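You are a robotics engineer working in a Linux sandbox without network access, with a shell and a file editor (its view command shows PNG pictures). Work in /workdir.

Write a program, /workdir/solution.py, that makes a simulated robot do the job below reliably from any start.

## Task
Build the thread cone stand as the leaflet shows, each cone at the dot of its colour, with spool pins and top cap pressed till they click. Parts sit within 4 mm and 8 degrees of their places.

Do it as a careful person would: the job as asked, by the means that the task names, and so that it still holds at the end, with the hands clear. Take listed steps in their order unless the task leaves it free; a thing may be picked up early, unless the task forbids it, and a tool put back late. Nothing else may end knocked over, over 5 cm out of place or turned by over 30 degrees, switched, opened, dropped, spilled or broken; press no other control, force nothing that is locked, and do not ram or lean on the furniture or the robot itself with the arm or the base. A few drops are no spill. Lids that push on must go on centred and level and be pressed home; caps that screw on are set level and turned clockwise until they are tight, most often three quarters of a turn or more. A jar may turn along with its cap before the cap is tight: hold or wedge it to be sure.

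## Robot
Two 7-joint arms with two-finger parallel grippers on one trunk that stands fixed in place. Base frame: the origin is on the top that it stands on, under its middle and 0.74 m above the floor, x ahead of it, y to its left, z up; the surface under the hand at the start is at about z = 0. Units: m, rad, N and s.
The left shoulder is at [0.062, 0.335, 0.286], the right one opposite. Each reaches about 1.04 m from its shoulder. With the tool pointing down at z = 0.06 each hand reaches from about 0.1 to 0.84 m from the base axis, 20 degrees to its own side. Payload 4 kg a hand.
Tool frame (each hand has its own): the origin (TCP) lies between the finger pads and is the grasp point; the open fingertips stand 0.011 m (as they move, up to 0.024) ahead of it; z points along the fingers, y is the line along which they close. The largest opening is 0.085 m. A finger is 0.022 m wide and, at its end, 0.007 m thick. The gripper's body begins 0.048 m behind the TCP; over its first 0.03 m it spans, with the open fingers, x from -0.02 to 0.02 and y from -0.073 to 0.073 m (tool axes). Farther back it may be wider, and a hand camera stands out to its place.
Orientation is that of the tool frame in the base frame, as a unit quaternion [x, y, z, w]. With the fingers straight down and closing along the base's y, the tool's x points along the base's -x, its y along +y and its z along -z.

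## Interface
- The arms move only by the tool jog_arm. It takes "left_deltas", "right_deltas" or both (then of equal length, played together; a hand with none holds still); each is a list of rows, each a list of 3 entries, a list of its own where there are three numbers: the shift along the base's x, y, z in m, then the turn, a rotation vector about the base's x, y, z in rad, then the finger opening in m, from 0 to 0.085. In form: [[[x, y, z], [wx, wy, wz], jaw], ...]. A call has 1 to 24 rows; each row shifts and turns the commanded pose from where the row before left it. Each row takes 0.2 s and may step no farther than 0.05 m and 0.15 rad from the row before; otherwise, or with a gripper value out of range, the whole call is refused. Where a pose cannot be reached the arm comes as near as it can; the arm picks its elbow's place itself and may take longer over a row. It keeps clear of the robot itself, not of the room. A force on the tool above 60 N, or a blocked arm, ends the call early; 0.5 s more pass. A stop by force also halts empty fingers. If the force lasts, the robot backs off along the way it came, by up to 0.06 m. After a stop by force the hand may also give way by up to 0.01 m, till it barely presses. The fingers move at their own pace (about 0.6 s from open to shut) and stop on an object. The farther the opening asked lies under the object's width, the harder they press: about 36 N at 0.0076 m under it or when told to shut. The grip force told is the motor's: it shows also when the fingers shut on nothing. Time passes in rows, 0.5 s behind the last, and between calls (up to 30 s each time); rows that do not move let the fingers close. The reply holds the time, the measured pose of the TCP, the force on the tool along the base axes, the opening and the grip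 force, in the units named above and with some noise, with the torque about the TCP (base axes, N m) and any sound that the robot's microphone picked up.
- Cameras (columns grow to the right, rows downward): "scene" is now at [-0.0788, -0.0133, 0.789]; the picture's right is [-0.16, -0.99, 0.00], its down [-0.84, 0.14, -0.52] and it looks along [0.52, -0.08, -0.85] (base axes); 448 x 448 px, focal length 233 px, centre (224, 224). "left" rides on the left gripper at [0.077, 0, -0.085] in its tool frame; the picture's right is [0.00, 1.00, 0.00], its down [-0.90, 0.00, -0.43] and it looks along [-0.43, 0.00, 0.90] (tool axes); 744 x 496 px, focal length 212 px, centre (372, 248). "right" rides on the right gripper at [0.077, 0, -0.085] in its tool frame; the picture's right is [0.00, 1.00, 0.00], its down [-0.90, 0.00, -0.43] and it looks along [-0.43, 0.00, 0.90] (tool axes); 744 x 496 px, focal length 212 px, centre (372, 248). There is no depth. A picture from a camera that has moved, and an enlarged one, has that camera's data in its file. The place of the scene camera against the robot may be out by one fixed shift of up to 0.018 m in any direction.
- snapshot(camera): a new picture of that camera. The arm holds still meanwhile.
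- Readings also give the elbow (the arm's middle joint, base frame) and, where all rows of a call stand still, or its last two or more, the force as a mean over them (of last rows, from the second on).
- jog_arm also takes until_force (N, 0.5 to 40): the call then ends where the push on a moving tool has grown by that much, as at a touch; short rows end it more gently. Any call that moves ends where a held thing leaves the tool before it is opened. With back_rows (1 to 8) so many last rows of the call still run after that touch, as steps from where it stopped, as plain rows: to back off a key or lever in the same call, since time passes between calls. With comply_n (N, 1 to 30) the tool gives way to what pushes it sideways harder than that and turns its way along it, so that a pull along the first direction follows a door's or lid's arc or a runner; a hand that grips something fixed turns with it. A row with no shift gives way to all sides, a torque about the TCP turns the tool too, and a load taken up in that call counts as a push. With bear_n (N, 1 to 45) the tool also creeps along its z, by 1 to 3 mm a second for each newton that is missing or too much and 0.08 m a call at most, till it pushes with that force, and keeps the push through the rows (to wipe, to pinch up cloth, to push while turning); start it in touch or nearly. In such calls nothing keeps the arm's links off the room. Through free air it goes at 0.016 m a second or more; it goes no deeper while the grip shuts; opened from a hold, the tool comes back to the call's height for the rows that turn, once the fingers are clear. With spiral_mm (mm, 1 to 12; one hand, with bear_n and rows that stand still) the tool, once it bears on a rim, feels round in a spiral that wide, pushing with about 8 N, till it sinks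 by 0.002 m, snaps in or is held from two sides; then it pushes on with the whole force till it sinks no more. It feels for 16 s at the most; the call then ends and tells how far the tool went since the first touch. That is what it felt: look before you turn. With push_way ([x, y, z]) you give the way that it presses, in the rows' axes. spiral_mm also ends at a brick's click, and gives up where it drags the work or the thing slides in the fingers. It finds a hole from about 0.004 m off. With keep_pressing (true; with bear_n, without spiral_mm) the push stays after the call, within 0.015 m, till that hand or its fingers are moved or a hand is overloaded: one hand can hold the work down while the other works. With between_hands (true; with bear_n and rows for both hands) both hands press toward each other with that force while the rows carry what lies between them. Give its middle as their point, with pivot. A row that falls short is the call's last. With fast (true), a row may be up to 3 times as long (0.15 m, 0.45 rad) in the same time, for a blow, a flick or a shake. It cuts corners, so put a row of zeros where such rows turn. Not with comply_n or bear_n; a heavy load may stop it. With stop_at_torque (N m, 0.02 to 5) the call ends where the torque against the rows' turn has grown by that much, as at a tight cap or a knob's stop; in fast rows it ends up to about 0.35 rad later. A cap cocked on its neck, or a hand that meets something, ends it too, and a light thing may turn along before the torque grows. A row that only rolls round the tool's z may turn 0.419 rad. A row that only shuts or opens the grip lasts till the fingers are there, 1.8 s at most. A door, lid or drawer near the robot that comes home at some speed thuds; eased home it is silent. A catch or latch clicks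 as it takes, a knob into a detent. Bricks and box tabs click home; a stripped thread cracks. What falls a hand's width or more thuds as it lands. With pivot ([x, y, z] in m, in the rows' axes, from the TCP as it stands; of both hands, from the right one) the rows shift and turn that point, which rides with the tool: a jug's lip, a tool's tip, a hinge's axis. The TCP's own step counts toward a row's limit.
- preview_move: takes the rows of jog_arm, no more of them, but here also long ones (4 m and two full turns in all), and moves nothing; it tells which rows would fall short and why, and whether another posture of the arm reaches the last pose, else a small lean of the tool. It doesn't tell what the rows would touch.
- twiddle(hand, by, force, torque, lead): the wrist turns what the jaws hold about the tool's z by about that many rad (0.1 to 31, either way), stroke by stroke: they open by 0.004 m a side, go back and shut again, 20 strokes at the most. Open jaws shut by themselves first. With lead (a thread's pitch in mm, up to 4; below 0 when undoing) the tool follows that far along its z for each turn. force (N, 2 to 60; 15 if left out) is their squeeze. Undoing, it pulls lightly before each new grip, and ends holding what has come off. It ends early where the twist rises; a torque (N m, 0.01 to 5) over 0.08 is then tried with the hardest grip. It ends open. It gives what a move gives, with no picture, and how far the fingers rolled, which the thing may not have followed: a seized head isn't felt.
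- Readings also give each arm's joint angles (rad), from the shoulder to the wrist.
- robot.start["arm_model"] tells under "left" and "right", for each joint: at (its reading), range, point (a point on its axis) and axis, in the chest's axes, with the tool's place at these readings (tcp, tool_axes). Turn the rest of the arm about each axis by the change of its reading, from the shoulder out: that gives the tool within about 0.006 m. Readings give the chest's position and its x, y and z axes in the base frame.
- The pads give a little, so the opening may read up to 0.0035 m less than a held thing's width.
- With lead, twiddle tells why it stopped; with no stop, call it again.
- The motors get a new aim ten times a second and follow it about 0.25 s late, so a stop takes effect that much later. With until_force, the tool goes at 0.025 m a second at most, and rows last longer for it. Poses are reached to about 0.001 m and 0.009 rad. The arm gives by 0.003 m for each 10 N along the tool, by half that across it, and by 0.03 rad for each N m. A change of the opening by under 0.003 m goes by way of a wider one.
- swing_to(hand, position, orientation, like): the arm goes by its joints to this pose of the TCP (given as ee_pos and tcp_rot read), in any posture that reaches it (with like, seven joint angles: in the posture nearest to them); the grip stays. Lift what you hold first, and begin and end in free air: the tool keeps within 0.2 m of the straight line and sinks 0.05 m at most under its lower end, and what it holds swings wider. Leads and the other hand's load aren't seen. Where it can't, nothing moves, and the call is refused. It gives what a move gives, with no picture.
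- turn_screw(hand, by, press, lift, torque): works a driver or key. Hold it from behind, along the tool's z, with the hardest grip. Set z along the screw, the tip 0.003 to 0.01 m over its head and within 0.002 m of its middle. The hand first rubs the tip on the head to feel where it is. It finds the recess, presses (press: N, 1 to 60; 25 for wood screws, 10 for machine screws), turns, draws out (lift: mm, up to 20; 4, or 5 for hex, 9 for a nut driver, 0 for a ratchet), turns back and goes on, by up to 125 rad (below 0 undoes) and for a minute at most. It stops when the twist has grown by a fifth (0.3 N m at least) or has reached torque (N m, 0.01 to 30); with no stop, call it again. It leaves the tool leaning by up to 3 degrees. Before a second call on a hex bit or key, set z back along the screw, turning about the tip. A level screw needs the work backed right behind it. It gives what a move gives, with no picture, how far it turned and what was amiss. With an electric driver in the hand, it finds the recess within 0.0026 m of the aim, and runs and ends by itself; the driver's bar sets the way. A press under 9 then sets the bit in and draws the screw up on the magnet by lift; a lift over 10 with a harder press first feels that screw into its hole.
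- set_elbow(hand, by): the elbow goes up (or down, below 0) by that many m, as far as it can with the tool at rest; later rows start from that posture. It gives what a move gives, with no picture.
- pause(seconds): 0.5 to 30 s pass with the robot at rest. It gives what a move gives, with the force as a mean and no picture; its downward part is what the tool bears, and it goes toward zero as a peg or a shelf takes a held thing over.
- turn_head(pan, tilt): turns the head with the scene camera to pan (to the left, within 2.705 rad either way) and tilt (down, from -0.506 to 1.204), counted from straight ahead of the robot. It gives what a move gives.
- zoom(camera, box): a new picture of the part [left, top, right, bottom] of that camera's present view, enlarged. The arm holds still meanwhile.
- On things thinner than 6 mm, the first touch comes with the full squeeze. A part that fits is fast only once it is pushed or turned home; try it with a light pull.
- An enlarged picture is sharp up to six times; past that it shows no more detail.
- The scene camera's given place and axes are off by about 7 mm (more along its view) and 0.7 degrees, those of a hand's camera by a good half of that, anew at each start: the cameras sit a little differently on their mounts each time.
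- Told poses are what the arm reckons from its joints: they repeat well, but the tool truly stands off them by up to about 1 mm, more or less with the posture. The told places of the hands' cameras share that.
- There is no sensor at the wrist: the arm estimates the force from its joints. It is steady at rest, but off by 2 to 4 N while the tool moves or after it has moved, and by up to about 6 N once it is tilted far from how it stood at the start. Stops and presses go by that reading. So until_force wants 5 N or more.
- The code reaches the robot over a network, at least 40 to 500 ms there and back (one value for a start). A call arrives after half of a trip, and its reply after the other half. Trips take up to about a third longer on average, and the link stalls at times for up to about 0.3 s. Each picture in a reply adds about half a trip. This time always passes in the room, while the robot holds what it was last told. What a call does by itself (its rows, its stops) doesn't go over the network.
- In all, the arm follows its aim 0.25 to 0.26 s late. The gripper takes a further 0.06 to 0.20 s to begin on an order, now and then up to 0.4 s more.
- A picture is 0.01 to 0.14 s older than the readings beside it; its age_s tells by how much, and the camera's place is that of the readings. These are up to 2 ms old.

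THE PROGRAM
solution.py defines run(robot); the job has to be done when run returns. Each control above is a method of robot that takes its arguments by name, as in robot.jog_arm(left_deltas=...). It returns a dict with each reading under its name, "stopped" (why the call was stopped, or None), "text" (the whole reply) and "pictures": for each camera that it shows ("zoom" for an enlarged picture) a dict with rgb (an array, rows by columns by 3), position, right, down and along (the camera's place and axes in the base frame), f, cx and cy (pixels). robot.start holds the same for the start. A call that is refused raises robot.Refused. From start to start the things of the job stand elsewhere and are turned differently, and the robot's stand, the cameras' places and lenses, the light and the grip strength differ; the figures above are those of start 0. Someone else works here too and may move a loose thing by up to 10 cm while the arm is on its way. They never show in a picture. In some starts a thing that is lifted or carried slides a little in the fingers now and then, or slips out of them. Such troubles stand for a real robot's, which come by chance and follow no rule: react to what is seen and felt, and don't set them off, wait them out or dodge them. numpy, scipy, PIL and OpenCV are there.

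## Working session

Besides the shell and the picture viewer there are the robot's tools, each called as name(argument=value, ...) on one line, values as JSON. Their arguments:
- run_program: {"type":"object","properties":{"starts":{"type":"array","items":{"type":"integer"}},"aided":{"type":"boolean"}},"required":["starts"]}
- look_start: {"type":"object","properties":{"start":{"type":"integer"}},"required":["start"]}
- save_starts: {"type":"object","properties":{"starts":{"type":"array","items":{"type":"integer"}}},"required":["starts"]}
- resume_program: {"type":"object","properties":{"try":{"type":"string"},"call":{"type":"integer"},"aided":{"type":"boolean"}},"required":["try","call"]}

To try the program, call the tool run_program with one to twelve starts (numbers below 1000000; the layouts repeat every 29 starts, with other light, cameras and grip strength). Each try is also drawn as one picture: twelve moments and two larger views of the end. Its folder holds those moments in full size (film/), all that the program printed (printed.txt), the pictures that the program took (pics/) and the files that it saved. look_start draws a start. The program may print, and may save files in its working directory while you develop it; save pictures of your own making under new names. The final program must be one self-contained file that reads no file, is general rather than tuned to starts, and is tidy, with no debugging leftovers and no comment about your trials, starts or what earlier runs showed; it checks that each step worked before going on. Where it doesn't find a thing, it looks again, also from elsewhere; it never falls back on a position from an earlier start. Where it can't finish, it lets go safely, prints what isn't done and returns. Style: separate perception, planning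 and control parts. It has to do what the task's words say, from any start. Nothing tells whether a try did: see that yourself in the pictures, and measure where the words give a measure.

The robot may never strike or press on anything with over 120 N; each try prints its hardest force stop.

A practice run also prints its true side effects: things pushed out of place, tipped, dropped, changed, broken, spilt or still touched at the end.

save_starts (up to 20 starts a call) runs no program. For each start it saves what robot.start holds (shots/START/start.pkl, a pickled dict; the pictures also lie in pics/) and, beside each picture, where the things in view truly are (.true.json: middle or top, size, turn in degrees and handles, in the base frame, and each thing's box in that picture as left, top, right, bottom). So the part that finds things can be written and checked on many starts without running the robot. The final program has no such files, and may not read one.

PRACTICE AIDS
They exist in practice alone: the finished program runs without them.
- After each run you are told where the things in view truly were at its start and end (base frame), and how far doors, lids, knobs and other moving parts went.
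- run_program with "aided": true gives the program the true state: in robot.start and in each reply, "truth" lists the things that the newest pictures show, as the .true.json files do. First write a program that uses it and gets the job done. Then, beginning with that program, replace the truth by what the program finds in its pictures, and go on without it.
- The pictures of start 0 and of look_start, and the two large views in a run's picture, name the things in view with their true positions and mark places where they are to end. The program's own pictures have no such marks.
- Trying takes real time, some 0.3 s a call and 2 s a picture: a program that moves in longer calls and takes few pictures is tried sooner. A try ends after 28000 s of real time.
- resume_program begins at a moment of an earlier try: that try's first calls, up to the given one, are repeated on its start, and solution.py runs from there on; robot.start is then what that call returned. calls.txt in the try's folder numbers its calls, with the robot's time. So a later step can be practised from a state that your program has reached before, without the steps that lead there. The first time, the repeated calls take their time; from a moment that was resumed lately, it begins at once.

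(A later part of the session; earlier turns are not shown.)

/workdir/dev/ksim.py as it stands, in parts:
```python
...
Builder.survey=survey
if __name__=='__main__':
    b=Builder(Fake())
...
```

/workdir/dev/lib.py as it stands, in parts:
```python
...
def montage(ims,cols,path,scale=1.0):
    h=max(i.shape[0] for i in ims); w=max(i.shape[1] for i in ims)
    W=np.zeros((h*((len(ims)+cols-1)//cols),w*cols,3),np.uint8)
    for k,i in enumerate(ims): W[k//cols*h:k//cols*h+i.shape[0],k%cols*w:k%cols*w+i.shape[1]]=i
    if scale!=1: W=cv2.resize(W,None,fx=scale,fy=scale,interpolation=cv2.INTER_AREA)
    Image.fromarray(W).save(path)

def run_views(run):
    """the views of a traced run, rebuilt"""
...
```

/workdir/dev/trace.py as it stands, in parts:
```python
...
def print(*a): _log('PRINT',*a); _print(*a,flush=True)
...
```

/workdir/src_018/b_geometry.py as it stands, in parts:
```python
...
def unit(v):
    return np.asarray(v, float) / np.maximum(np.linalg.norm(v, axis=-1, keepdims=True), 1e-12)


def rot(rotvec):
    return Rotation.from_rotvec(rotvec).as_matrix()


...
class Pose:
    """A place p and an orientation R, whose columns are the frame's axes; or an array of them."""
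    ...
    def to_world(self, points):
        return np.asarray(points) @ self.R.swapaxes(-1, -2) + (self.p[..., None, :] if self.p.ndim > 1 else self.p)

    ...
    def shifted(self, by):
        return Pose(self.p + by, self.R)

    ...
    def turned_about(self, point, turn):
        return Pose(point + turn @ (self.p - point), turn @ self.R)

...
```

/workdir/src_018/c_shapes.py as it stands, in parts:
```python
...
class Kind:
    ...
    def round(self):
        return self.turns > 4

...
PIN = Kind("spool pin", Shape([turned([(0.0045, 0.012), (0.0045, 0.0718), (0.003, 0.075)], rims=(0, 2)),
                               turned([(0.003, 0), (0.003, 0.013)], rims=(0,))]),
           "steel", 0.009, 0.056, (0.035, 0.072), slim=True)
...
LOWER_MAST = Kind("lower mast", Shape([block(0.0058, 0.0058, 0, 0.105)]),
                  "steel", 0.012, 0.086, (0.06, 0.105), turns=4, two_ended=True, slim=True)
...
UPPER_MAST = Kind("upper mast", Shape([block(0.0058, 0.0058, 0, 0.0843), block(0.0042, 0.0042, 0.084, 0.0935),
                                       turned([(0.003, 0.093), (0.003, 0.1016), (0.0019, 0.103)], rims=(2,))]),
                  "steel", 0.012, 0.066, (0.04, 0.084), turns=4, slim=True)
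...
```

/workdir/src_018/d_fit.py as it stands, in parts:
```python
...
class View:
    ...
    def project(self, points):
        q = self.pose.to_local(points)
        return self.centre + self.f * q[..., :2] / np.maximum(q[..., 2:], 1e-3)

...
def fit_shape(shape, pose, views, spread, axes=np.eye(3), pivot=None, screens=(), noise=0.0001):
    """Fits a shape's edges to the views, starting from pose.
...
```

run_program(starts=[1,2,4,12,15,16])

```text
start 1: the program ran to its end; ended at 1009 s after 595 calls; force stops 0; side effects: none; picture: runs/019_start1/film.png
truly, at the start (base frame, m): cone holder middle [0.231, 0.337, 0.023], turned -74.0 degrees; yellow thread cone middle [0.471, -0.147, 0.062], turned 96.0 degrees; cone holder middle [0.492, 0.416, 0.023], turned -61.0 degrees; red thread cone middle [0.405, -0.289, 0.059], turned 25.0 degrees; cone holder middle [0.133, 0.135, 0.017], turned 98.0 degrees; green thread cone middle [0.344, 0.406, 0.062], turned 63.0 degrees; cone holder middle [0.155, -0.208, 0.021], turned -93.0 degrees; blue thread cone middle [0.5, 0.281, 0.062], turned 171.0 degrees; lower mast middle [0.451, 0.105, 0.059], turned -90.0 degrees; mast joiner middle [0.438, 0.312, 0.03], turned -96.0 degrees; upper mast middle [0.451, 0.055, 0.058], turned -90.0 degrees; thread guide bar middle [0.216, 0.08, 0.011], turned -88.0 degrees; spool pin middle [0.451, 0.205, 0.051], turned -90.0 degrees; spool pin middle [0.451, 0.155, 0.051], turned -90.0 degrees; spool pin middle [0.451, 0.005, 0.051], turned -90.0 degrees; spool pin middle [0.451, -0.045, 0.051], turned -90.0 degrees
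truly, at the end (base frame, m): yellow thread cone middle [0.332, 0.197, 0.08], turned 126.0 degrees; red thread cone middle [0.332, 0.127, 0.08], turned 86.0 degrees; green thread cone middle [0.331, 0.031, 0.08], turned -9.0 degrees; blue thread cone middle [0.332, -0.039, 0.08], turned 111.0 degrees; lower mast middle [0.408, -0.136, 0.012], turned -77.0 degrees; mast joiner middle [0.438, 0.312, 0.03], turned -96.0 degrees; upper mast middle [0.451, 0.055, 0.058], turned -90.0 degrees; thread guide bar middle [0.216, 0.08, 0.011], turned -88.0 degrees; top cap middle [0.229, -0.153, 0.016], turned 136.0 degrees
Trouble: the lower mast did not go in.
Trouble: the lower mast did not go in.
Trouble: the lower mast did not go in.
Trouble: the lower mast did not go in.
Stopped: the lower mast cannot be taken where it is.
Not in place: lower mast, mast joiner, upper mast, guide bar, top cap.

start 2: the program ran to its end; ended at 724 s after 489 calls; force stops 0; side effects: none; picture: runs/019_start2/film.png
truly, at the start (base frame, m): cone holder middle [0.342, 0.202, 0.023], turned 145.0 degrees; yellow thread cone middle [0.498, -0.293, 0.062], turned -91.0 degrees; cone holder middle [0.41, 0.09, 0.023], turned -3.0 degrees; red thread cone middle [0.4, -0.426, 0.056], turned 29.0 degrees; cone holder middle [0.083, -0.22, 0.017], turned -134.0 degrees; green thread cone middle [0.398, 0.293, 0.062], turned 31.0 degrees; cone holder middle [0.237, -0.393, 0.017], turned -70.0 degrees; blue thread cone middle [0.431, 0.177, 0.062], turned -76.0 degrees; lower mast middle [0.451, 0.005, 0.059], turned -90.0 degrees; mast joiner middle [0.168, -0.087, 0.03], turned 79.0 degrees; upper mast middle [0.451, -0.045, 0.058], turned -90.0 degrees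; thread guide bar middle [0.185, 0.082, 0.011], turned -56.0 degrees; spool pin middle [0.451, 0.105, 0.051], turned -90.0 degrees; spool pin middle [0.451, 0.055, 0.051], turned -90.0 degrees; spool pin middle [0.451, -0.095, 0.051], turned -90.0 degrees; spool pin middle [0.451, -0.145, 0.051], turned -90.0 degrees
truly, at the end (base frame, m): yellow thread cone middle [0.332, 0.099, 0.08], turned -47.0 degrees; red thread cone middle [0.332, 0.027, 0.08], turned 90.0 degrees; green thread cone middle [0.331, -0.066, 0.08], turned -14.0 degrees; blue thread cone middle [0.333, -0.138, 0.08], turned -120.0 degrees; lower mast middle [0.331, -0.02, 0.077], turned 180.0 degrees; mast joiner middle [0.331, -0.02, 0.131], turned 90.0 degrees; upper mast middle [0.331, -0.02, 0.184], turned -90.0 degrees; thread guide bar middle [0.331, -0.02, 0.223], turned -90.0 degrees; top cap middle [0.331, -0.02, 0.238], turned 37.0 degrees
The stand is built.

start 4: the program ran to its end; ended at 455 s after 301 calls; force stops 0; side effects: none; picture: runs/019_start4/film.png
truly, at the start (base frame, m): cone holder middle [0.291, 0.296, 0.023], turned 28.0 degrees; yellow thread cone middle [0.505, -0.151, 0.062], turned 105.0 degrees; cone holder middle [0.263, 0.371, 0.023], turned -113.0 degrees; red thread cone middle [0.419, -0.246, 0.062], turned -16.0 degrees; cone holder middle [0.511, 0.026, 0.023], turned -105.0 degrees; green thread cone middle [0.403, 0.442, 0.059], turned -25.0 degrees; cone holder middle [0.151, -0.036, 0.02], turned -177.0 degrees; blue thread cone middle [0.438, 0.267, 0.062], turned 163.0 degrees; lower mast middle [0.451, 0.105, 0.059], turned -90.0 degrees; mast joiner middle [0.41, 0.053, 0.03], turned 47.0 degrees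; upper mast middle [0.451, 0.055, 0.058], turned -90.0 degrees; thread guide bar middle [0.239, 0.001, 0.011], turned 97.0 degrees; spool pin middle [0.451, 0.205, 0.051], turned -90.0 degrees; spool pin middle [0.451, 0.155, 0.051], turned -90.0 degrees; spool pin middle [0.451, 0.005, 0.051], turned -90.0 degrees; spool pin middle [0.451, -0.045, 0.051], turned -90.0 degrees
truly, at the end (base frame, m): cone holder middle [0.291, 0.296, 0.023], turned 28.0 degrees; yellow thread cone middle [0.505, -0.151, 0.062], turned 105.0 degrees; cone holder middle [0.263, 0.371, 0.023], turned -113.0 degrees; red thread cone middle [0.419, -0.246, 0.062], turned -16.0 degrees; cone holder middle [0.511, 0.026, 0.023], turned -105.0 degrees; green thread cone middle [0.403, 0.442, 0.059], turned -25.0 degrees; cone holder middle [0.151, -0.036, 0.02], turned -177.0 degrees; blue thread cone middle [0.438, 0.267, 0.062], turned 163.0 degrees; lower mast middle [0.451, 0.105, 0.059], turned -90.0 degrees; mast joiner middle [0.41, 0.053, 0.03], turned 47.0 degrees; upper mast middle [0.451, 0.055, 0.058], turned -90.0 degrees; thread guide bar middle [0.239, 0.001, 0.011], turned 97.0 degrees; spool pin middle [0.331, 0.198, 0.049], turned -76.0 degrees; spool pin middle [0.331, 0.128, 0.049], turned -76.0 degrees; spool pin middle [0.331, 0.032, 0.049], turned -91.0 degrees; spool pin middle [0.315, -0.124, 0.011], turned 60.0 degrees
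Trouble: the spool pin did not go in.
Trouble: the seat of the spool pin was not made out.
Trouble: the spool pin did not go in.
Trouble: the spool pin did not go in.
Stopped: the spool pin slipped out of the fingers.
Not in place: spool pin, cone holder, cone holder, cone holder, cone holder, yellow cone, red cone, green cone, blue cone, lower mast, mast joiner, upper mast, guide bar, top cap.

start 12: the program ran to its end; ended at 893 s after 536 calls; force stops 0; side effects: none; picture: runs/019_start12/film.png
truly, at the start (base frame, m): cone holder middle [0.22, -0.107, 0.021], turned 132.0 degrees; yellow thread cone middle [0.756, 0.158, 0.062], turned 71.0 degrees; cone holder middle [0.553, -0.18, 0.023], turned 148.0 degrees; red thread cone middle [0.868, 0.046, 0.062], turned 0.0 degrees; cone holder middle [0.95, 0.111, 0.017], turned -55.0 degrees; green thread cone middle [0.246, 0.07, 0.062], turned 112.0 degrees; cone holder middle [0.707, -0.322, 0.017], turned -156.0 degrees; blue thread cone middle [0.373, 0.133, 0.062], turned -67.0 degrees; lower mast middle [0.545, 0.101, 0.059], turned 0.0 degrees; mast joiner middle [0.48, -0.216, 0.024], turned 1.0 degrees; upper mast middle [0.595, 0.101, 0.058], turned 0.0 degrees; thread guide bar middle [0.508, -0.104, 0.011], turned -176.0 degrees; spool pin middle [0.445, 0.101, 0.051], turned 0.0 degrees; spool pin middle [0.495, 0.101, 0.051], turned 0.0 degrees; spool pin middle [0.645, 0.101, 0.051], turned 0.0 degrees; spool pin middle [0.695, 0.101, 0.051], turned 0.0 degrees
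truly, at the end (base frame, m): yellow thread cone middle [0.453, -0.018, 0.08], turned 146.0 degrees; red thread cone middle [0.523, -0.018, 0.08], turned 108.0 degrees; cone holder middle [0.688, -0.019, 0.041], turned -12.0 degrees; green thread cone middle [0.619, -0.019, 0.08], turned 67.0 degrees; blue thread cone middle [0.688, -0.019, 0.08], turned -142.0 degrees; thread guide bar middle [0.57, -0.02, 0.223], turned 179.0 degrees; top cap middle [0.57, -0.019, 0.238], turned 70.0 degrees
Trouble: the seat of the red cone was not made out.
Trouble: the seat of the red cone was not made out.
The stand is built.

start 15: the program ran to its end; ended at 713 s after 452 calls; force stops 0; side effects: none; picture: runs/019_start15/film.png
truly, at the start (base frame, m): cone holder middle [0.469, -0.147, 0.023], turned -59.0 degrees; yellow thread cone middle [0.752, 0.143, 0.062], turned 84.0 degrees; cone holder middle [0.251, -0.019, 0.023], turned 49.0 degrees; red thread cone middle [0.936, 0.033, 0.059], turned 175.0 degrees; cone holder middle [0.836, -0.097, 0.023], turned 125.0 degrees; green thread cone middle [0.256, 0.07, 0.062], turned 144.0 degrees; cone holder middle [0.595, -0.148, 0.023], turned -115.0 degrees; blue thread cone middle [0.365, 0.116, 0.062], turned 0.0 degrees; lower mast middle [0.545, 0.101, 0.059], turned 0.0 degrees; mast joiner middle [0.17, -0.112, 0.024], turned 2.0 degrees; upper mast middle [0.595, 0.101, 0.058], turned 0.0 degrees; thread guide bar middle [0.647, -0.262, 0.005], turned -164.0 degrees; spool pin middle [0.445, 0.101, 0.051], turned 0.0 degrees; spool pin middle [0.495, 0.101, 0.051], turned 0.0 degrees; spool pin middle [0.645, 0.101, 0.051], turned 0.0 degrees; spool pin middle [0.695, 0.101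, 0.051], turned 0.0 degrees
truly, at the end (base frame, m): yellow thread cone middle [0.454, -0.019, 0.08], turned 24.0 degrees; red thread cone middle [0.523, -0.019, 0.08], turned 101.0 degrees; green thread cone middle [0.619, -0.018, 0.08], turned 99.0 degrees; cone holder middle [0.523, -0.019, 0.041], turned -100.0 degrees; blue thread cone middle [0.688, -0.018, 0.08], turned -15.0 degrees; thread guide bar middle [0.57, -0.019, 0.223], turned -179.0 degrees; top cap middle [0.57, -0.019, 0.238], turned -3.0 degrees
Trouble: the right arm did not get through: it fell short.
The stand is built.

start 16: the program ran to its end; ended at 803 s after 419 calls; force stops 0; side effects: none; picture: runs/019_start16/film.png
truly, at the start (base frame, m): cone holder middle [0.545, -0.141, 0.023], turned -70.0 degrees; yellow thread cone middle [0.751, 0.129, 0.062], turned 18.0 degrees; cone holder middle [0.317, 0.019, 0.023], turned 150.0 degrees; red thread cone middle [0.886, 0.006, 0.062], turned -150.0 degrees; cone holder middle [0.665, -0.118, 0.023], turned 121.0 degrees; green thread cone middle [0.174, 0.11, 0.056], turned -144.0 degrees; cone holder middle [0.786, 0.028, 0.023], turned -138.0 degrees; blue thread cone middle [0.338, 0.136, 0.062], turned 53.0 degrees; lower mast middle [0.545, 0.101, 0.059], turned 0.0 degrees; mast joiner middle [0.696, 0.054, 0.03], turned -129.0 degrees; upper mast middle [0.595, 0.101, 0.058], turned 0.0 degrees; thread guide bar middle [0.43, -0.278, 0.005], turned 16.0 degrees; spool pin middle [0.445, 0.101, 0.051], turned 0.0 degrees; spool pin middle [0.495, 0.101, 0.051], turned 0.0 degrees; spool pin middle [0.645, 0.101, 0.051], turned 0.0 degrees; spool pin middle [0.695, 0.101, 0.051],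 turned 0.0 degrees
truly, at the end (base frame, m): yellow thread cone middle [0.453, -0.018, 0.08], turned 78.0 degrees; red thread cone middle [0.524, -0.019, 0.08], turned -15.0 degrees; cone holder middle [0.619, -0.019, 0.041], turned 90.0 degrees; green thread cone middle [0.619, -0.018, 0.08], turned 156.0 degrees; blue thread cone middle [0.689, -0.018, 0.08], turned -52.0 degrees; lower mast middle [0.57, -0.019, 0.077], turned -90.0 degrees; mast joiner middle [0.57, -0.019, 0.131], turned 180.0 degrees; upper mast middle [0.57, -0.019, 0.184], turned 0.0 degrees; thread guide bar middle [0.57, -0.019, 0.223], turned 0.0 degrees; top cap middle [0.57, -0.019, 0.238], turned -82.0 degrees
The stand is built.
```

```bash
cd /workdir && cp -r src src_019 && awk '/== STEP lower mast/{f=1} f' runs/019_start1/log.txt | sed 's/  */ /g' | cut -c1-150 | head -48
```

```text
[612s c351] == STEP lower mast 0
[612s c351] choose lower mast(0.451,0.103,0.058 T0 r1.00) insp left cost 0.3 pitch 0 tooltilt 0 open 0.032 hold [ 0. 0. 114.7] cpu 0.5
[615s c355] fit refit lower mast v95 d [-0.7 -0. 0.1] rot [ 0. 0.1 -0.4] sup 0.69 shown 0.80
[623s c359] take True width 0.0119 q [ 0.5 0.5 -0. 1.7 0. 0.9 1. ]
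[631s c362] feel 6 True [ 0.3 -0.1 16.5] F [0.9, -0.5, 2.7]
[632s c363] feel 10 True [ 0.6 -0.4 16.5] F [0.5, -0.3, 2.8]
[632s c363] touch_down 2.5 gauge
[635s c367] held v96 d [-0.3 0.5 -0. ] rot [-0.3 -0. 0. ] sup 0.49
[635s c367] fit sight_in plate v96 d [-0.7 1.3 0. ] rot [-0. 0.1 0.1] sup 0.86 shown 0.24
[639s c369] feel 6 True [ 0.1 0.5 25.9] F [0.9, 0.7, 2.8]
[641s c370] feel 10 True [ 0.4 -0.1 25.7] F [0.7, 0.8, 2.7]
[641s c370] touch_down 25.7 
[646s c373] feel 6 True [ 1.5 0.3 25.7] F [0.8, 0.0, 2.7]
[647s c374] feel 10 True [ 1.8 -0.6 25.6] F [0.8, -0.3, 1.9]
[647s c374] touch_down 25.6 
[652s c377] feel 6 True [ 0.7 2.2 25.7] F [1.8, 0.4, 2.2]
[654s c378] feel 10 True [ 1.1 1.7 25.7] F [1.9, 1.0, 2.1]
[654s c378] touch_down 25.7 
[658s c381] feel 6 True [-1.1 1.7 25.7] F [0.3, -0.1, 1.9]
[660s c382] feel 10 True [-0.6 1.2 25.6] F [0.5, -0.6, 2.5]
[660s c382] touch_down 25.6 
[665s c385] feel 6 True [-2. 0.9 25.6] F [1.4, 0.2, 2.2]
[666s c386] feel 10 True [-1.5 0.4 25.5] F [0.9, -0.1, 2.4]
[666s c386] touch_down 25.5 
[671s c389] feel 6 True [-1.6 -1.8 25.5] F [1.1, 0.3, 2.4]
[672s c390] feel 10 True [-1.2 -2.3 25.4] F [1.0, 0.1, 2.6]
[672s c390] touch_down 25.4 
[677s c393] feel 6 True [ 0.7 -1.6 25. ] F [1.0, 0.3, 1.8]
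[679s c394] feel 10 True [ 1. -2.3 25.2] F [1.2, 0.2, 1.9]
[679s c394] touch_down 25.2 
[680s c395] slide_in False q [ 0.6 0.3 -0.1 1.9 0.1 0.9 0.8]
[681s c396] PRINT Trouble: the lower mast did not go in.
[681s c396] look left [0.327 0.08 0.024]
[685s c399] fit check_plate plate v97 d [-0.1 1.7 -0. ] rot [0. 0. 0.] sup 0.89 shown 0.57
[685s c399] == STEP lower mast 0
[694s c402] feel 6 True [ 0.3 -0.3 13.6] F [0.3, 0.4, 1.5]
[694s c402] touch_down -0.4 gauge
[696s c406] held v98 d [-5.5 1.3 -0.1] rot [-0.6 -2.3 -0.1] sup 0.65
[696s c406] fit sight_in plate v98 d [-0.7 1.2 0. ] rot [-0. 0.1 0. ] sup 0.88 shown 0.24
[700s c408] feel 6 True [ 0.1 0. 25.7] F [0.2, -0.3, 1.9]
[702s c409] feel 10 True [ 0.3 -0.3 25.5] F [1.1, -0.4, 1.5]
[702s c409] touch_down 25.5 
[707s c412] feel 6 True [ 2. 0.7 25.5] F [1.4, 0.5, 2.2]
[709s c413] feel 10 True [ 2.2 0.2 25.3] F [1.1, 0.2, 1.5]
[709s c413] touch_down 25.3 
[713s c416] feel 6 True [ 1.1 1.8 25.5] F [0.4, -0.4, 1.5]
[715s c417] feel 10 True [ 1.5 1.4 25.3] F [0.8, -0.1, 1.1]
[715s c417] touch_down 25.3 
```

```bash
cd /workdir && awk '/== STEP spool pin 0.118/{f=1} f' runs/019_start4/log.txt | sed 's/  */ /g' | grep -v "touch_down.* $" | cut -c1-150 | head -70
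```

```text
[172s c116] == STEP spool pin 0.118
[172s c116] choose spool pin(0.451,-0.046,0.050 T0 r1.00) insp left cost 0.0 pitch 0 tooltilt 0 open 0.029 hold [ 0. 0. 68.2] cpu 0.9
[177s c120] fit refit spool pin v35 d [-0.3 0.3 0. ] rot [ 0. 0. -0.] sup 0.80 shown 0.75
[184s c124] take True width 0.0088 q [ 0.7 0.7 -0.1 1.4 0.1 1. 0.2]
[191s c127] feel 6 True [ 0.5 0.2 17.8] F [0.1, -0.6, 2.6]
[193s c128] feel 10 True [ 0.8 -0.3 17.7] F [0.2, -1.4, 2.9]
[193s c128] touch_down 3.7 gauge
[195s c132] held v36 d [ 0.5 -0. -0. ] rot [-0.1 -0.2 0. ] sup 0.49
[195s c132] fit sight_in plate v36 d [ 0.8 -0.2 0.3] rot [0.1 0.1 0.1] sup 0.69 shown 0.17
[199s c134] feel 6 True [ 0. -0.1 11.9] F [0.0, 1.2, 0.4]
[201s c135] feel 10 True [ 0. -0.6 11.8] F [-0.1, -0.9, 0.3]
[205s c138] feel 6 True [ 2.4 0.1 12. ] F [-1.0, -0.2, 0.0]
[207s c139] feel 10 True [ 2.6 -0.6 11.8] F [1.2, 0.4, 0.9]
[212s c142] feel 6 True [ 0.8 2.3 11.9] F [0.5, 0.3, 0.6]
[213s c143] feel 10 True [ 1.1 1.6 11.6] F [0.8, 0.7, -0.4]
[218s c146] feel 6 True [-1.1 2.2 11.3] F [0.4, -0.6, 0.4]
[219s c147] feel 10 True [-1.5 2.5 11.2] F [-1.6, -0.5, 0.7]
[224s c150] feel 6 True [-1.7 0.2 11.2] F [0.1, 0.0, 1.3]
[226s c151] feel 10 True [-1.6 -0.1 11. ] F [-1.0, 0.2, 1.1]
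[231s c154] feel 6 True [-0.9 -1.7 11. ] F [-0.9, -0.1, 0.2]
[232s c155] feel 10 True [-0.6 -1.4 10.7] F [-0.8, 0.3, 2.0]
[238s c158] feel 6 True [ 0.6 -2.1 10.5] F [-0.3, 1.3, 0.1]
[239s c159] feel 10 True [ 1. -2. 10.] F [0.5, 0.9, 1.6]
[240s c160] slide_in False q [ 0.8 0.6 -0.2 1.7 0.1 0.8 0. ]
[241s c161] PRINT Trouble: the spool pin did not go in.
[241s c161] look left [0.327 0.08 0.024]
[244s c164] fit check_plate plate v37 d [ 1.2 0.1 -0. ] rot [0. 0. 0.1] sup 0.92 shown 0.88
[244s c164] fit check_plate plate v37 d [-0. 0.1 0. ] rot [ 0. 0. -0.] sup 0.92 shown 0.88
[244s c164] == STEP spool pin 0.118
[252s c167] feel 6 True [-0.3 -0.3 12.2] F [-1.0, -0.1, 1.5]
[252s c167] touch_down -1.8 gauge
[254s c171] held v38 d [-0. 0.6 -0. ] rot [-0.2 1. 0. ] sup 0.16
[256s c174] held v39 d [ 0.6 0.5 -0. ] rot [-0.2 1.5 0. ] sup 0.14
[258s c177] held v40 d [ 0.5 0.5 -0. ] rot [-0.2 1.4 0. ] sup 0.14
[259s c180] held v41 d [-0.2 0.5 -0. ] rot [-0.2 0.9 0. ] sup 0.15
[261s c181] set_down left
[264s c184] held v42 d [-2.5 0.3 -0. ] rot [-0.1 -1.7 -0. ] sup 0.18
[269s c186] feel 6 True [ 0.4 -0.9 5. ] F [-1.2, 0.0, 0.8]
[272s c188] PRINT Trouble: the seat of the spool pin was not made out.
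[272s c188] look left [0.327 0.08 0.024]
[275s c191] fit check_plate plate v43 d [ 0.9 -0.1 0. ] rot [0. 0. 0.1] sup 0.93 shown 0.87
[275s c191] fit check_plate plate v43 d [-0. 0. -0.] rot [ 0. 0. -0.] sup 0.93 shown 0.87
[275s c191] == STEP spool pin 0.118
[275s c191] choose spool pin(0.330,-0.190,0.044 T0 r1.00) left cost 0.0 pitch 0 tooltilt 0 open 0.029 hold [ 0. 0. 68.2] cpu 0.9
[275s c191] look left [ 0.33 -0.19 0.04]
[278s c194] fit _back_in_rack spool pin v44 d [ 0.1 -0. 0. ] rot [-1.5 -5. -0. ] sup 0.24 shown 0.48
[278s c194] fit _back_in_rack spool pin v44 d [ 0.5 -0.2 0. ] rot [-3.5 -0.8 0. ] sup 0.22 shown 0.58
[278s c194] fit _back_in_rack spool pin v44 d [0.8 0.8 0. ] rot [-3.2 -1.2 0. ] sup 0.18 shown 1.00
[278s c194] fit _back_in_rack spool pin v44 d [0.9 1.2 0. ] rot [ 2.9 -1.7 0. ] sup 0.17 shown 1.00
[278s c195] inspected v45 spool pin(0.357,-0.199,0.011 T90 r0.51) cpu 0.4
[278s c195] choose spool pin(0.357,-0.199,0.011 T90 r0.51) insp left cost 5.3 pitch 55 tooltilt 35 open 0.029 hold [-23.5 0. 72.5] cpu 0.9
[286s c199] fit refit spool pin v47 d [-0.2 0.4 0. ] rot [0. 0. 0.2] sup 0.54 shown 0.99
[294s c203] take True width 0.006 q [ 1.7 0.8 0.5 1.8 0.6 0.4 -1.6]
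[306s c208] feel 6 True [ 0.9 -1.1 14.6] F [-1.1, 1.7, 0.3]
[306s c208] touch_down 0.6 gauge
[309s c212] held v48 d [ 0.6 0.2 -0.8] rot [-0. 0.2 0. ] sup 0.61
[309s c212] fit sight_in plate v48 d [-0.3 -0.5 -0.4] rot [-0.2 0.2 -0.1] sup 0.75 shown 0.42
[313s c214] feel 6 True [-0.2 0.1 11.8] F [-1.1, 0.6, -0.8]
[314s c215] feel 10 True [ 0.4 0.1 11.7] F [-1.1, 1.6, -0.5]
[319s c218] feel 6 True [ 1.4 -0.1 11.7] F [-1.2, 2.4, -0.3]
[321s c219] feel 10 True [ 1.9 -0.4 11.3] F [-1.5, 2.1, 1.1]
[326s c222] feel 6 True [ 0.6 1.8 11.6] F [-0.2, 1.9, 0.0]
[327s c223] feel 10 True [ 0.8 1.8 11.5] F [-1.7, 0.5, 0.1]
[332s c226] feel 6 True [-0.6 1.9 11.7] F [0.4, 0.8, -1.0]
[334s c227] feel 10 True [-0.4 1. 11.3] F [-1.2, 1.8, 0.5]
[338s c230] feel 6 True [-1.7 0.6 11.6] F [-1.4, 2.3, 0.2]
[340s c231] feel 10 True [-1.7 -0.2 11.5] F [-1.2, 1.2, 0.4]
[345s c234] feel 6 True [-1.4 -1.6 11.7] F [-2.0, 0.5, -0.2]
[346s c235] feel 10 True [-0.8 -2. 11.3] F [-2.0, 1.5, 0.1]
[351s c238] feel 6 True [ 0.5 -1.3 11.7] F [-1.5, 0.7, -0.3]
```

```bash
cd /workdir/dev && cat fits.py && python3 fits.py 019_start1 96 98 && cp ../m1.png ../m2.png && python3 fits.py 019_start4 36 38 48 && cd .. && grep -h "held v\|gauge" runs/019_start1/log.txt | tail -22 | sed 's/  */ /g'
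```

```text
"""usage: fits.py RUN v1 v2 ... : shows the logged fits of these views (blue: start, green: result)"""
from lib import *
get,metas,fits=run_views(sys.argv[1])
S={x.name:x.shape for x in [PIN,LOWER_MAST,UPPER_MAST]+LOOSE_PARTS}; S.update(plate=PLATE,board=BOARD,peg=BAR_WITH_PEG)
ims=[]
for a in sys.argv[2:]:
    n=int(a.rstrip('r')); v=get(n); img=v.rgb.copy()
    for f in fits:
        if f[0]==n and not a.endswith('r'): draw(v,[(S[f[2]],Pose(f[5],f[6]))],img)
    cv2.putText(img,str(n),(5,22),0,0.7,(255,255,0),2); ims.append(img)
k=len(ims); montage(ims,min(k,2) if k<5 else 3,'/workdir/m1.png',1.0 if k<5 else 0.67)
[220s c130] touch_down 0.5 gauge
[223s c134] held v36 d [-0.9 -0. -0. ] rot [-0.1 -0.5 0. ] sup 0.71
[259s c157] held v42 d [-0.1 -0.1 -0.3] rot [-0. 0.5 0. ] sup 0.76
[310s c183] held v48 d [-0.1 0.3 -0.4] rot [-0.2 -0.4 -0. ] sup 0.70
[346s c203] held v54 d [-0.6 -0.1 -0.4] rot [-0.4 -0.1 0.3] sup 0.60
[393s c227] held v60 d [-0.7 0. -0.1] rot [-0.4 0.1 0. ] sup 0.68
[426s c247] held v66 d [ 0. -0.1 0.3] rot [-0.1 -0.2 0. ] sup 0.80
[524s c302] held v80 d [-0.4 1.3 -0.1] rot [-0.4 0.2 -0. ] sup 0.79
[569s c326] held v86 d [-0.7 0.4 -0.4] rot [-0.4 0. 0.1] sup 0.80
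[602s c346] held v92 d [ 0.2 0.4 -0.1] rot [-0.2 0.1 0. ] sup 0.71
[632s c363] touch_down 2.5 gauge
[635s c367] held v96 d [-0.3 0.5 -0. ] rot [-0.3 -0. 0. ] sup 0.49
[694s c402] touch_down -0.4 gauge
[696s c406] held v98 d [-5.5 1.3 -0.1] rot [-0.6 -2.3 -0.1] sup 0.65
[746s c438] held v99 d [-2.7 0.4 -0.1] rot [ 0. -0.8 0.1] sup 0.41
[811s c473] held v108 d [ 0.5 -0.6 0.5] rot [0.1 0.1 0.1] sup 0.51
[844s c493] touch_down -0.1 gauge
[851s c499] held v113 d [-0.1 -0.4 -0. ] rot [ 0.2 -0. -0. ] sup 0.54
[912s c535] touch_down -0.8 gauge
[916s c539] held v115 d [-12. 0.3 -0.6] rot [ 0. -6.2 0. ] sup 0.71
[918s c542] held v116 d [-10.9 -0. -0.6] rot [-0. -5.7 -0. ] sup 0.60
[971s c575] held v117 d [1.3 0.9 0. ] rot [-0.3 0.7 0.3] sup 0.33
```

View /workdir/m2.png

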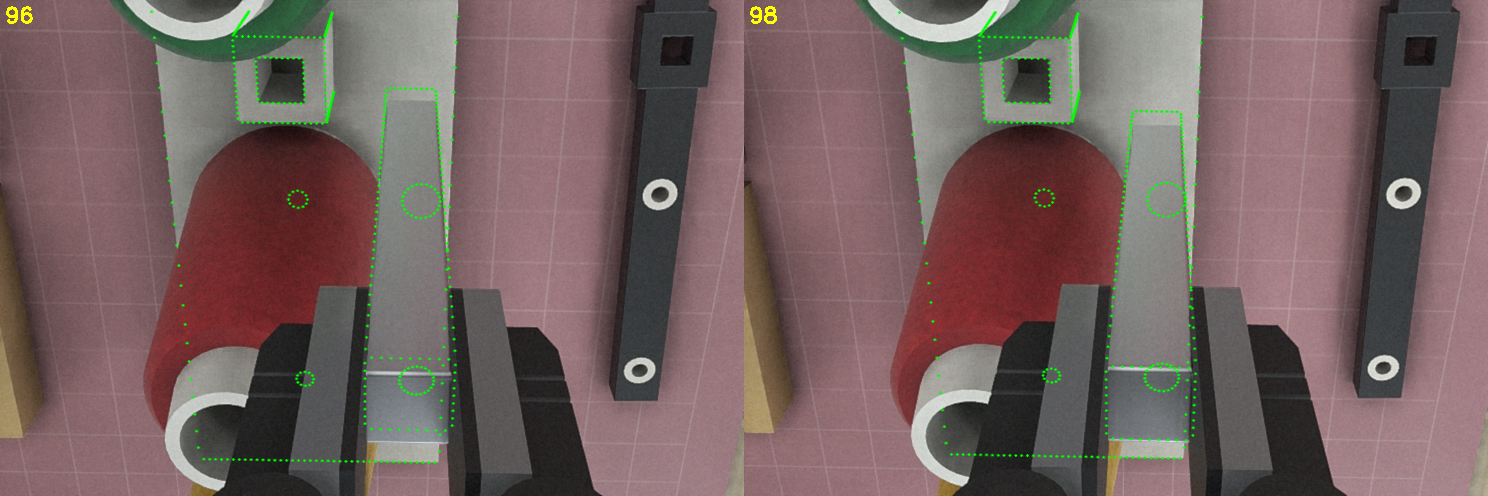

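View /workdir/m1.png

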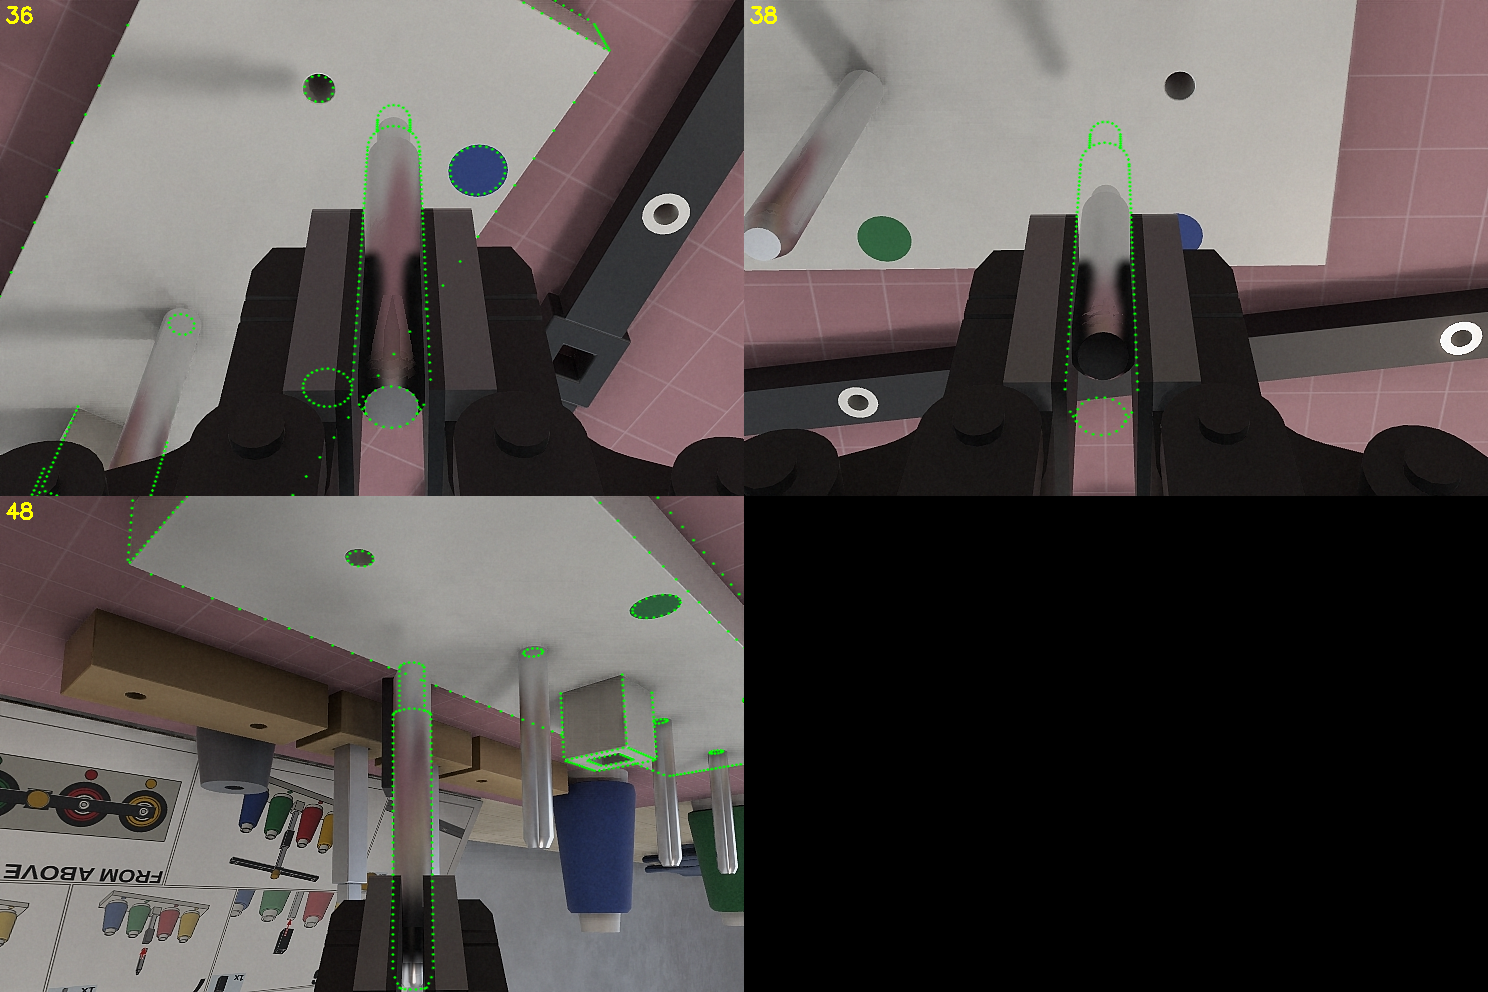

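```bash
cd /workdir/dev && cat > ends.py <<'EOF'
"""slim held fits: stability under a perturbed start"""
from lib import *
import time
K={x.name:x for x in (PIN,LOWER_MAST,UPPER_MAST)}
def ends_of(kind):
    s=copy.copy(kind.shape); s.walls=[]; s.lines=[(a,b) for a,b in s.lines if abs(a[2]-b[2])<1e-6]; return s
E={k:ends_of(k) for k in K.values()}
def cases(runs):
    for run in runs:
        get,metas,fits=run_views(run)
        for f in fits:
            if f[1]=='held' and f[2] in K:
                v=get(f[0]); tool=Pose(*v.meta['arms'][v.meta['cam']][:2]); yield run,f[0],v,K[f[2]],Pose(f[3],f[4]),tool
def frame(tool):
    pivot,closing=tool.to_world(0.012*Z),tool.R[:,1]; down=-unit(Z-closing*closing[2]); return np.c_[np.cross(closing,down),closing,down],pivot
def newfit(v,kind,pose,tool):
    axes,pivot=frame(tool)
    a=fit_shape(kind.shape,pose,[v],[0,0.0004,0,0.003,0,0.006*(not kind.round)],axes,pivot)
    return fit_shape(E[kind],a.pose,[v],[0.002,0,0,0,0.06,0],axes,pivot)
if __name__=='__main__':
    rng=np.random.default_rng(0); out=[]
    for run,n,v,kind,pose,tool in cases(sys.argv[1:]):
        axes,pivot=frame(tool); ends=lambda P:(P.to_world([0*Z,kind.shape.height*Z])-pose.to_world([0*Z,kind.shape.height*Z]))@axes[:,0]*1000
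        f=newfit(v,kind,pose,tool); R=[]
        for _ in range(3):
            P=pose.turned_about(pivot,rot(axes[:,1]*rng.normal()*0.04)).shifted(axes[:,0]*rng.normal()*0.0015); R.append(ends(newfit(v,kind,P,tool).pose))
        spread=np.abs(np.array(R)-ends(f.pose)).max(0)
        print(run[2:].replace('_start','/'),n,kind.name[:3],ends(f.pose).round(1),f'{f.support:.2f}','UNSTABLE '+str(spread.round(1)) if spread.max()>0.6 else '',end=' | ')
    print()
EOF
(timeout 280 python3 ends.py 019_start1 019_start2 019_start4 > /tmp/s1.txt 2>&1 & timeout 280 python3 ends.py 019_start12 019_start15 019_start16 > /tmp/s2.txt 2>&1; wait); cat /tmp/s1.txt /tmp/s2.txt | sed 's/  */ /g'; ls ../runs | grep "01[78]"
```

```text
9/1 24 spo [-0.7 -0.3] 0.66 | 9/1 28 spo [-1.3 -0.7] 0.58 UNSTABLE [4.9 0.1] | 9/1 32 spo [-0.1 0.5] 0.52 UNSTABLE [1.4 0. ] | 9/1 36 spo [-0.9 -0.3] 0.66 | 9/1 96 low [-3.3 -2.3] 0.60 | 9/1 98 low [-9. -1.3] 0.66 UNSTABLE [10. 0.3] | 9/1 99 low [-8. -1.4] 0.64 UNSTABLE [6. 0.6] | 9/1 108 low [5.8 0.5] 0.70 | 9/1 113 low [-2.7 -2.1] 0.59 UNSTABLE [3.6 0.4] | 9/1 115 low [-3.5 -0.9] 0.46 UNSTABLE [11.5 0.4] | 9/1 116 low [-10.4 -0.5] 0.57 UNSTABLE [4.2 0.4] | 9/1 117 low [2.2 0.1] 0.76 UNSTABLE [10. 0.3] | 9/2 28 spo [0.1 1. ] 0.57 | 9/2 32 spo [-1.2 -0. ] 0.60 UNSTABLE [6.1 0.3] | 9/2 41 spo [-0.3 -0. ] 0.70 UNSTABLE [0.1 0.7] | 9/2 45 spo [-0.5 0.5] 0.44 | 9/2 97 low [-0.8 0. ] 0.64 | 9/2 107 upp [-0. -0.] 0.68 | 9/4 24 spo [-0.8 -0.3] 0.59 | 9/4 28 spo [0. 0.3] 0.69 | 9/4 32 spo [-0.3 0. ] 0.69 | 9/4 36 spo [-2. 0.7] 0.61 | 9/4 38 spo [ 1. -1.3] 0.09 UNSTABLE [4.9 5.7] | 9/4 39 spo [-3.1 -1.6] 0.09 UNSTABLE [9. 5.7] | 9/4 40 spo [-1.9 -1.5] 0.09 UNSTABLE [9.1 5.8] | 9/4 41 spo [-0.8 -1.4] 0.09 UNSTABLE [10.1 0.4] | 9/4 42 spo [-2.9 1.3] 0.16 UNSTABLE [7.4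 6.6] | 9/4 48 spo [1.2 0.8] 0.31 UNSTABLE [7.4 4.5] | 9/4 50 spo [-0.6 -0.2] 0.35 UNSTABLE [9.3 2.2] | 
9/12 26 spo [0.2 0.6] 0.45 | 9/12 30 spo [-0.2 0.3] 0.72 | 9/12 34 spo [-0.5 0.8] 0.69 UNSTABLE [3.3 1. ] | 9/12 38 spo [-0.2 -0.1] 0.23 UNSTABLE [0.7 0.3] | 9/12 121 low [-2.3 -1.9] 0.62 | 9/12 131 upp [-1.6 -0.8] 0.81 | 9/15 24 spo [-0.9 -0.5] 0.54 | 9/15 28 spo [-1.2 -0.3] 0.50 UNSTABLE [5.6 0.2] | 9/15 32 spo [0.3 0.6] 0.25 UNSTABLE [2.9 0.1] | 9/15 36 spo [-0.2 0.5] 0.49 UNSTABLE [4. 0.1] | 9/15 93 low [ 0.3 -0.2] 0.60 | 9/15 103 upp [ 0.1 -0. ] 0.70 | 9/16 24 spo [-0.2 0.6] 0.76 | 9/16 28 spo [-0.2 0.5] 0.71 | 9/16 32 spo [-0.2 0.2] 0.65 UNSTABLE [2.4 0. ] | 9/16 36 spo [ 0.4 -0.1] 0.28 UNSTABLE [0.5 2.4] | 9/16 88 low [1.1 0.7] 0.63 | 9/16 98 upp [-1.9 -2.1] 0.77 | 
017_start0
017_start11
017_start12
017_start13
017_start17
017_start3
018_start1
018_start15
018_start19
018_start2
018_start4
018_start6
```

```bash
cd /workdir/dev && cat > tips.py <<'EOF'
from ends import *
ims=[]
for run,n,v,kind,pose,tool in cases(sys.argv[1:]):
    if run=='019_start4' and n>38 or run=='019_start1' and n>113: continue
    c=v.project(pose.p+0.004*pose.axis).round().astype(int)
    img=cv2.copyMakeBorder(v.rgb,100,100,100,100,0)[c[1]+100-70:c[1]+100+80,c[0]+100-55:c[0]+100+55].copy()
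    img=cv2.resize(img,None,fx=1.3,fy=1.3,interpolation=cv2.INTER_CUBIC)
    cv2.putText(img,f'{run[9:]}:{n}',(3,14),0,0.5,(255,255,0),1); ims.append(img)
montage(ims,10,'/workdir/m1.png')
EOF
python3 tips.py 019_start1 019_start2 019_start4 019_start12 019_start15 019_start16
```

```text
(no output)
```

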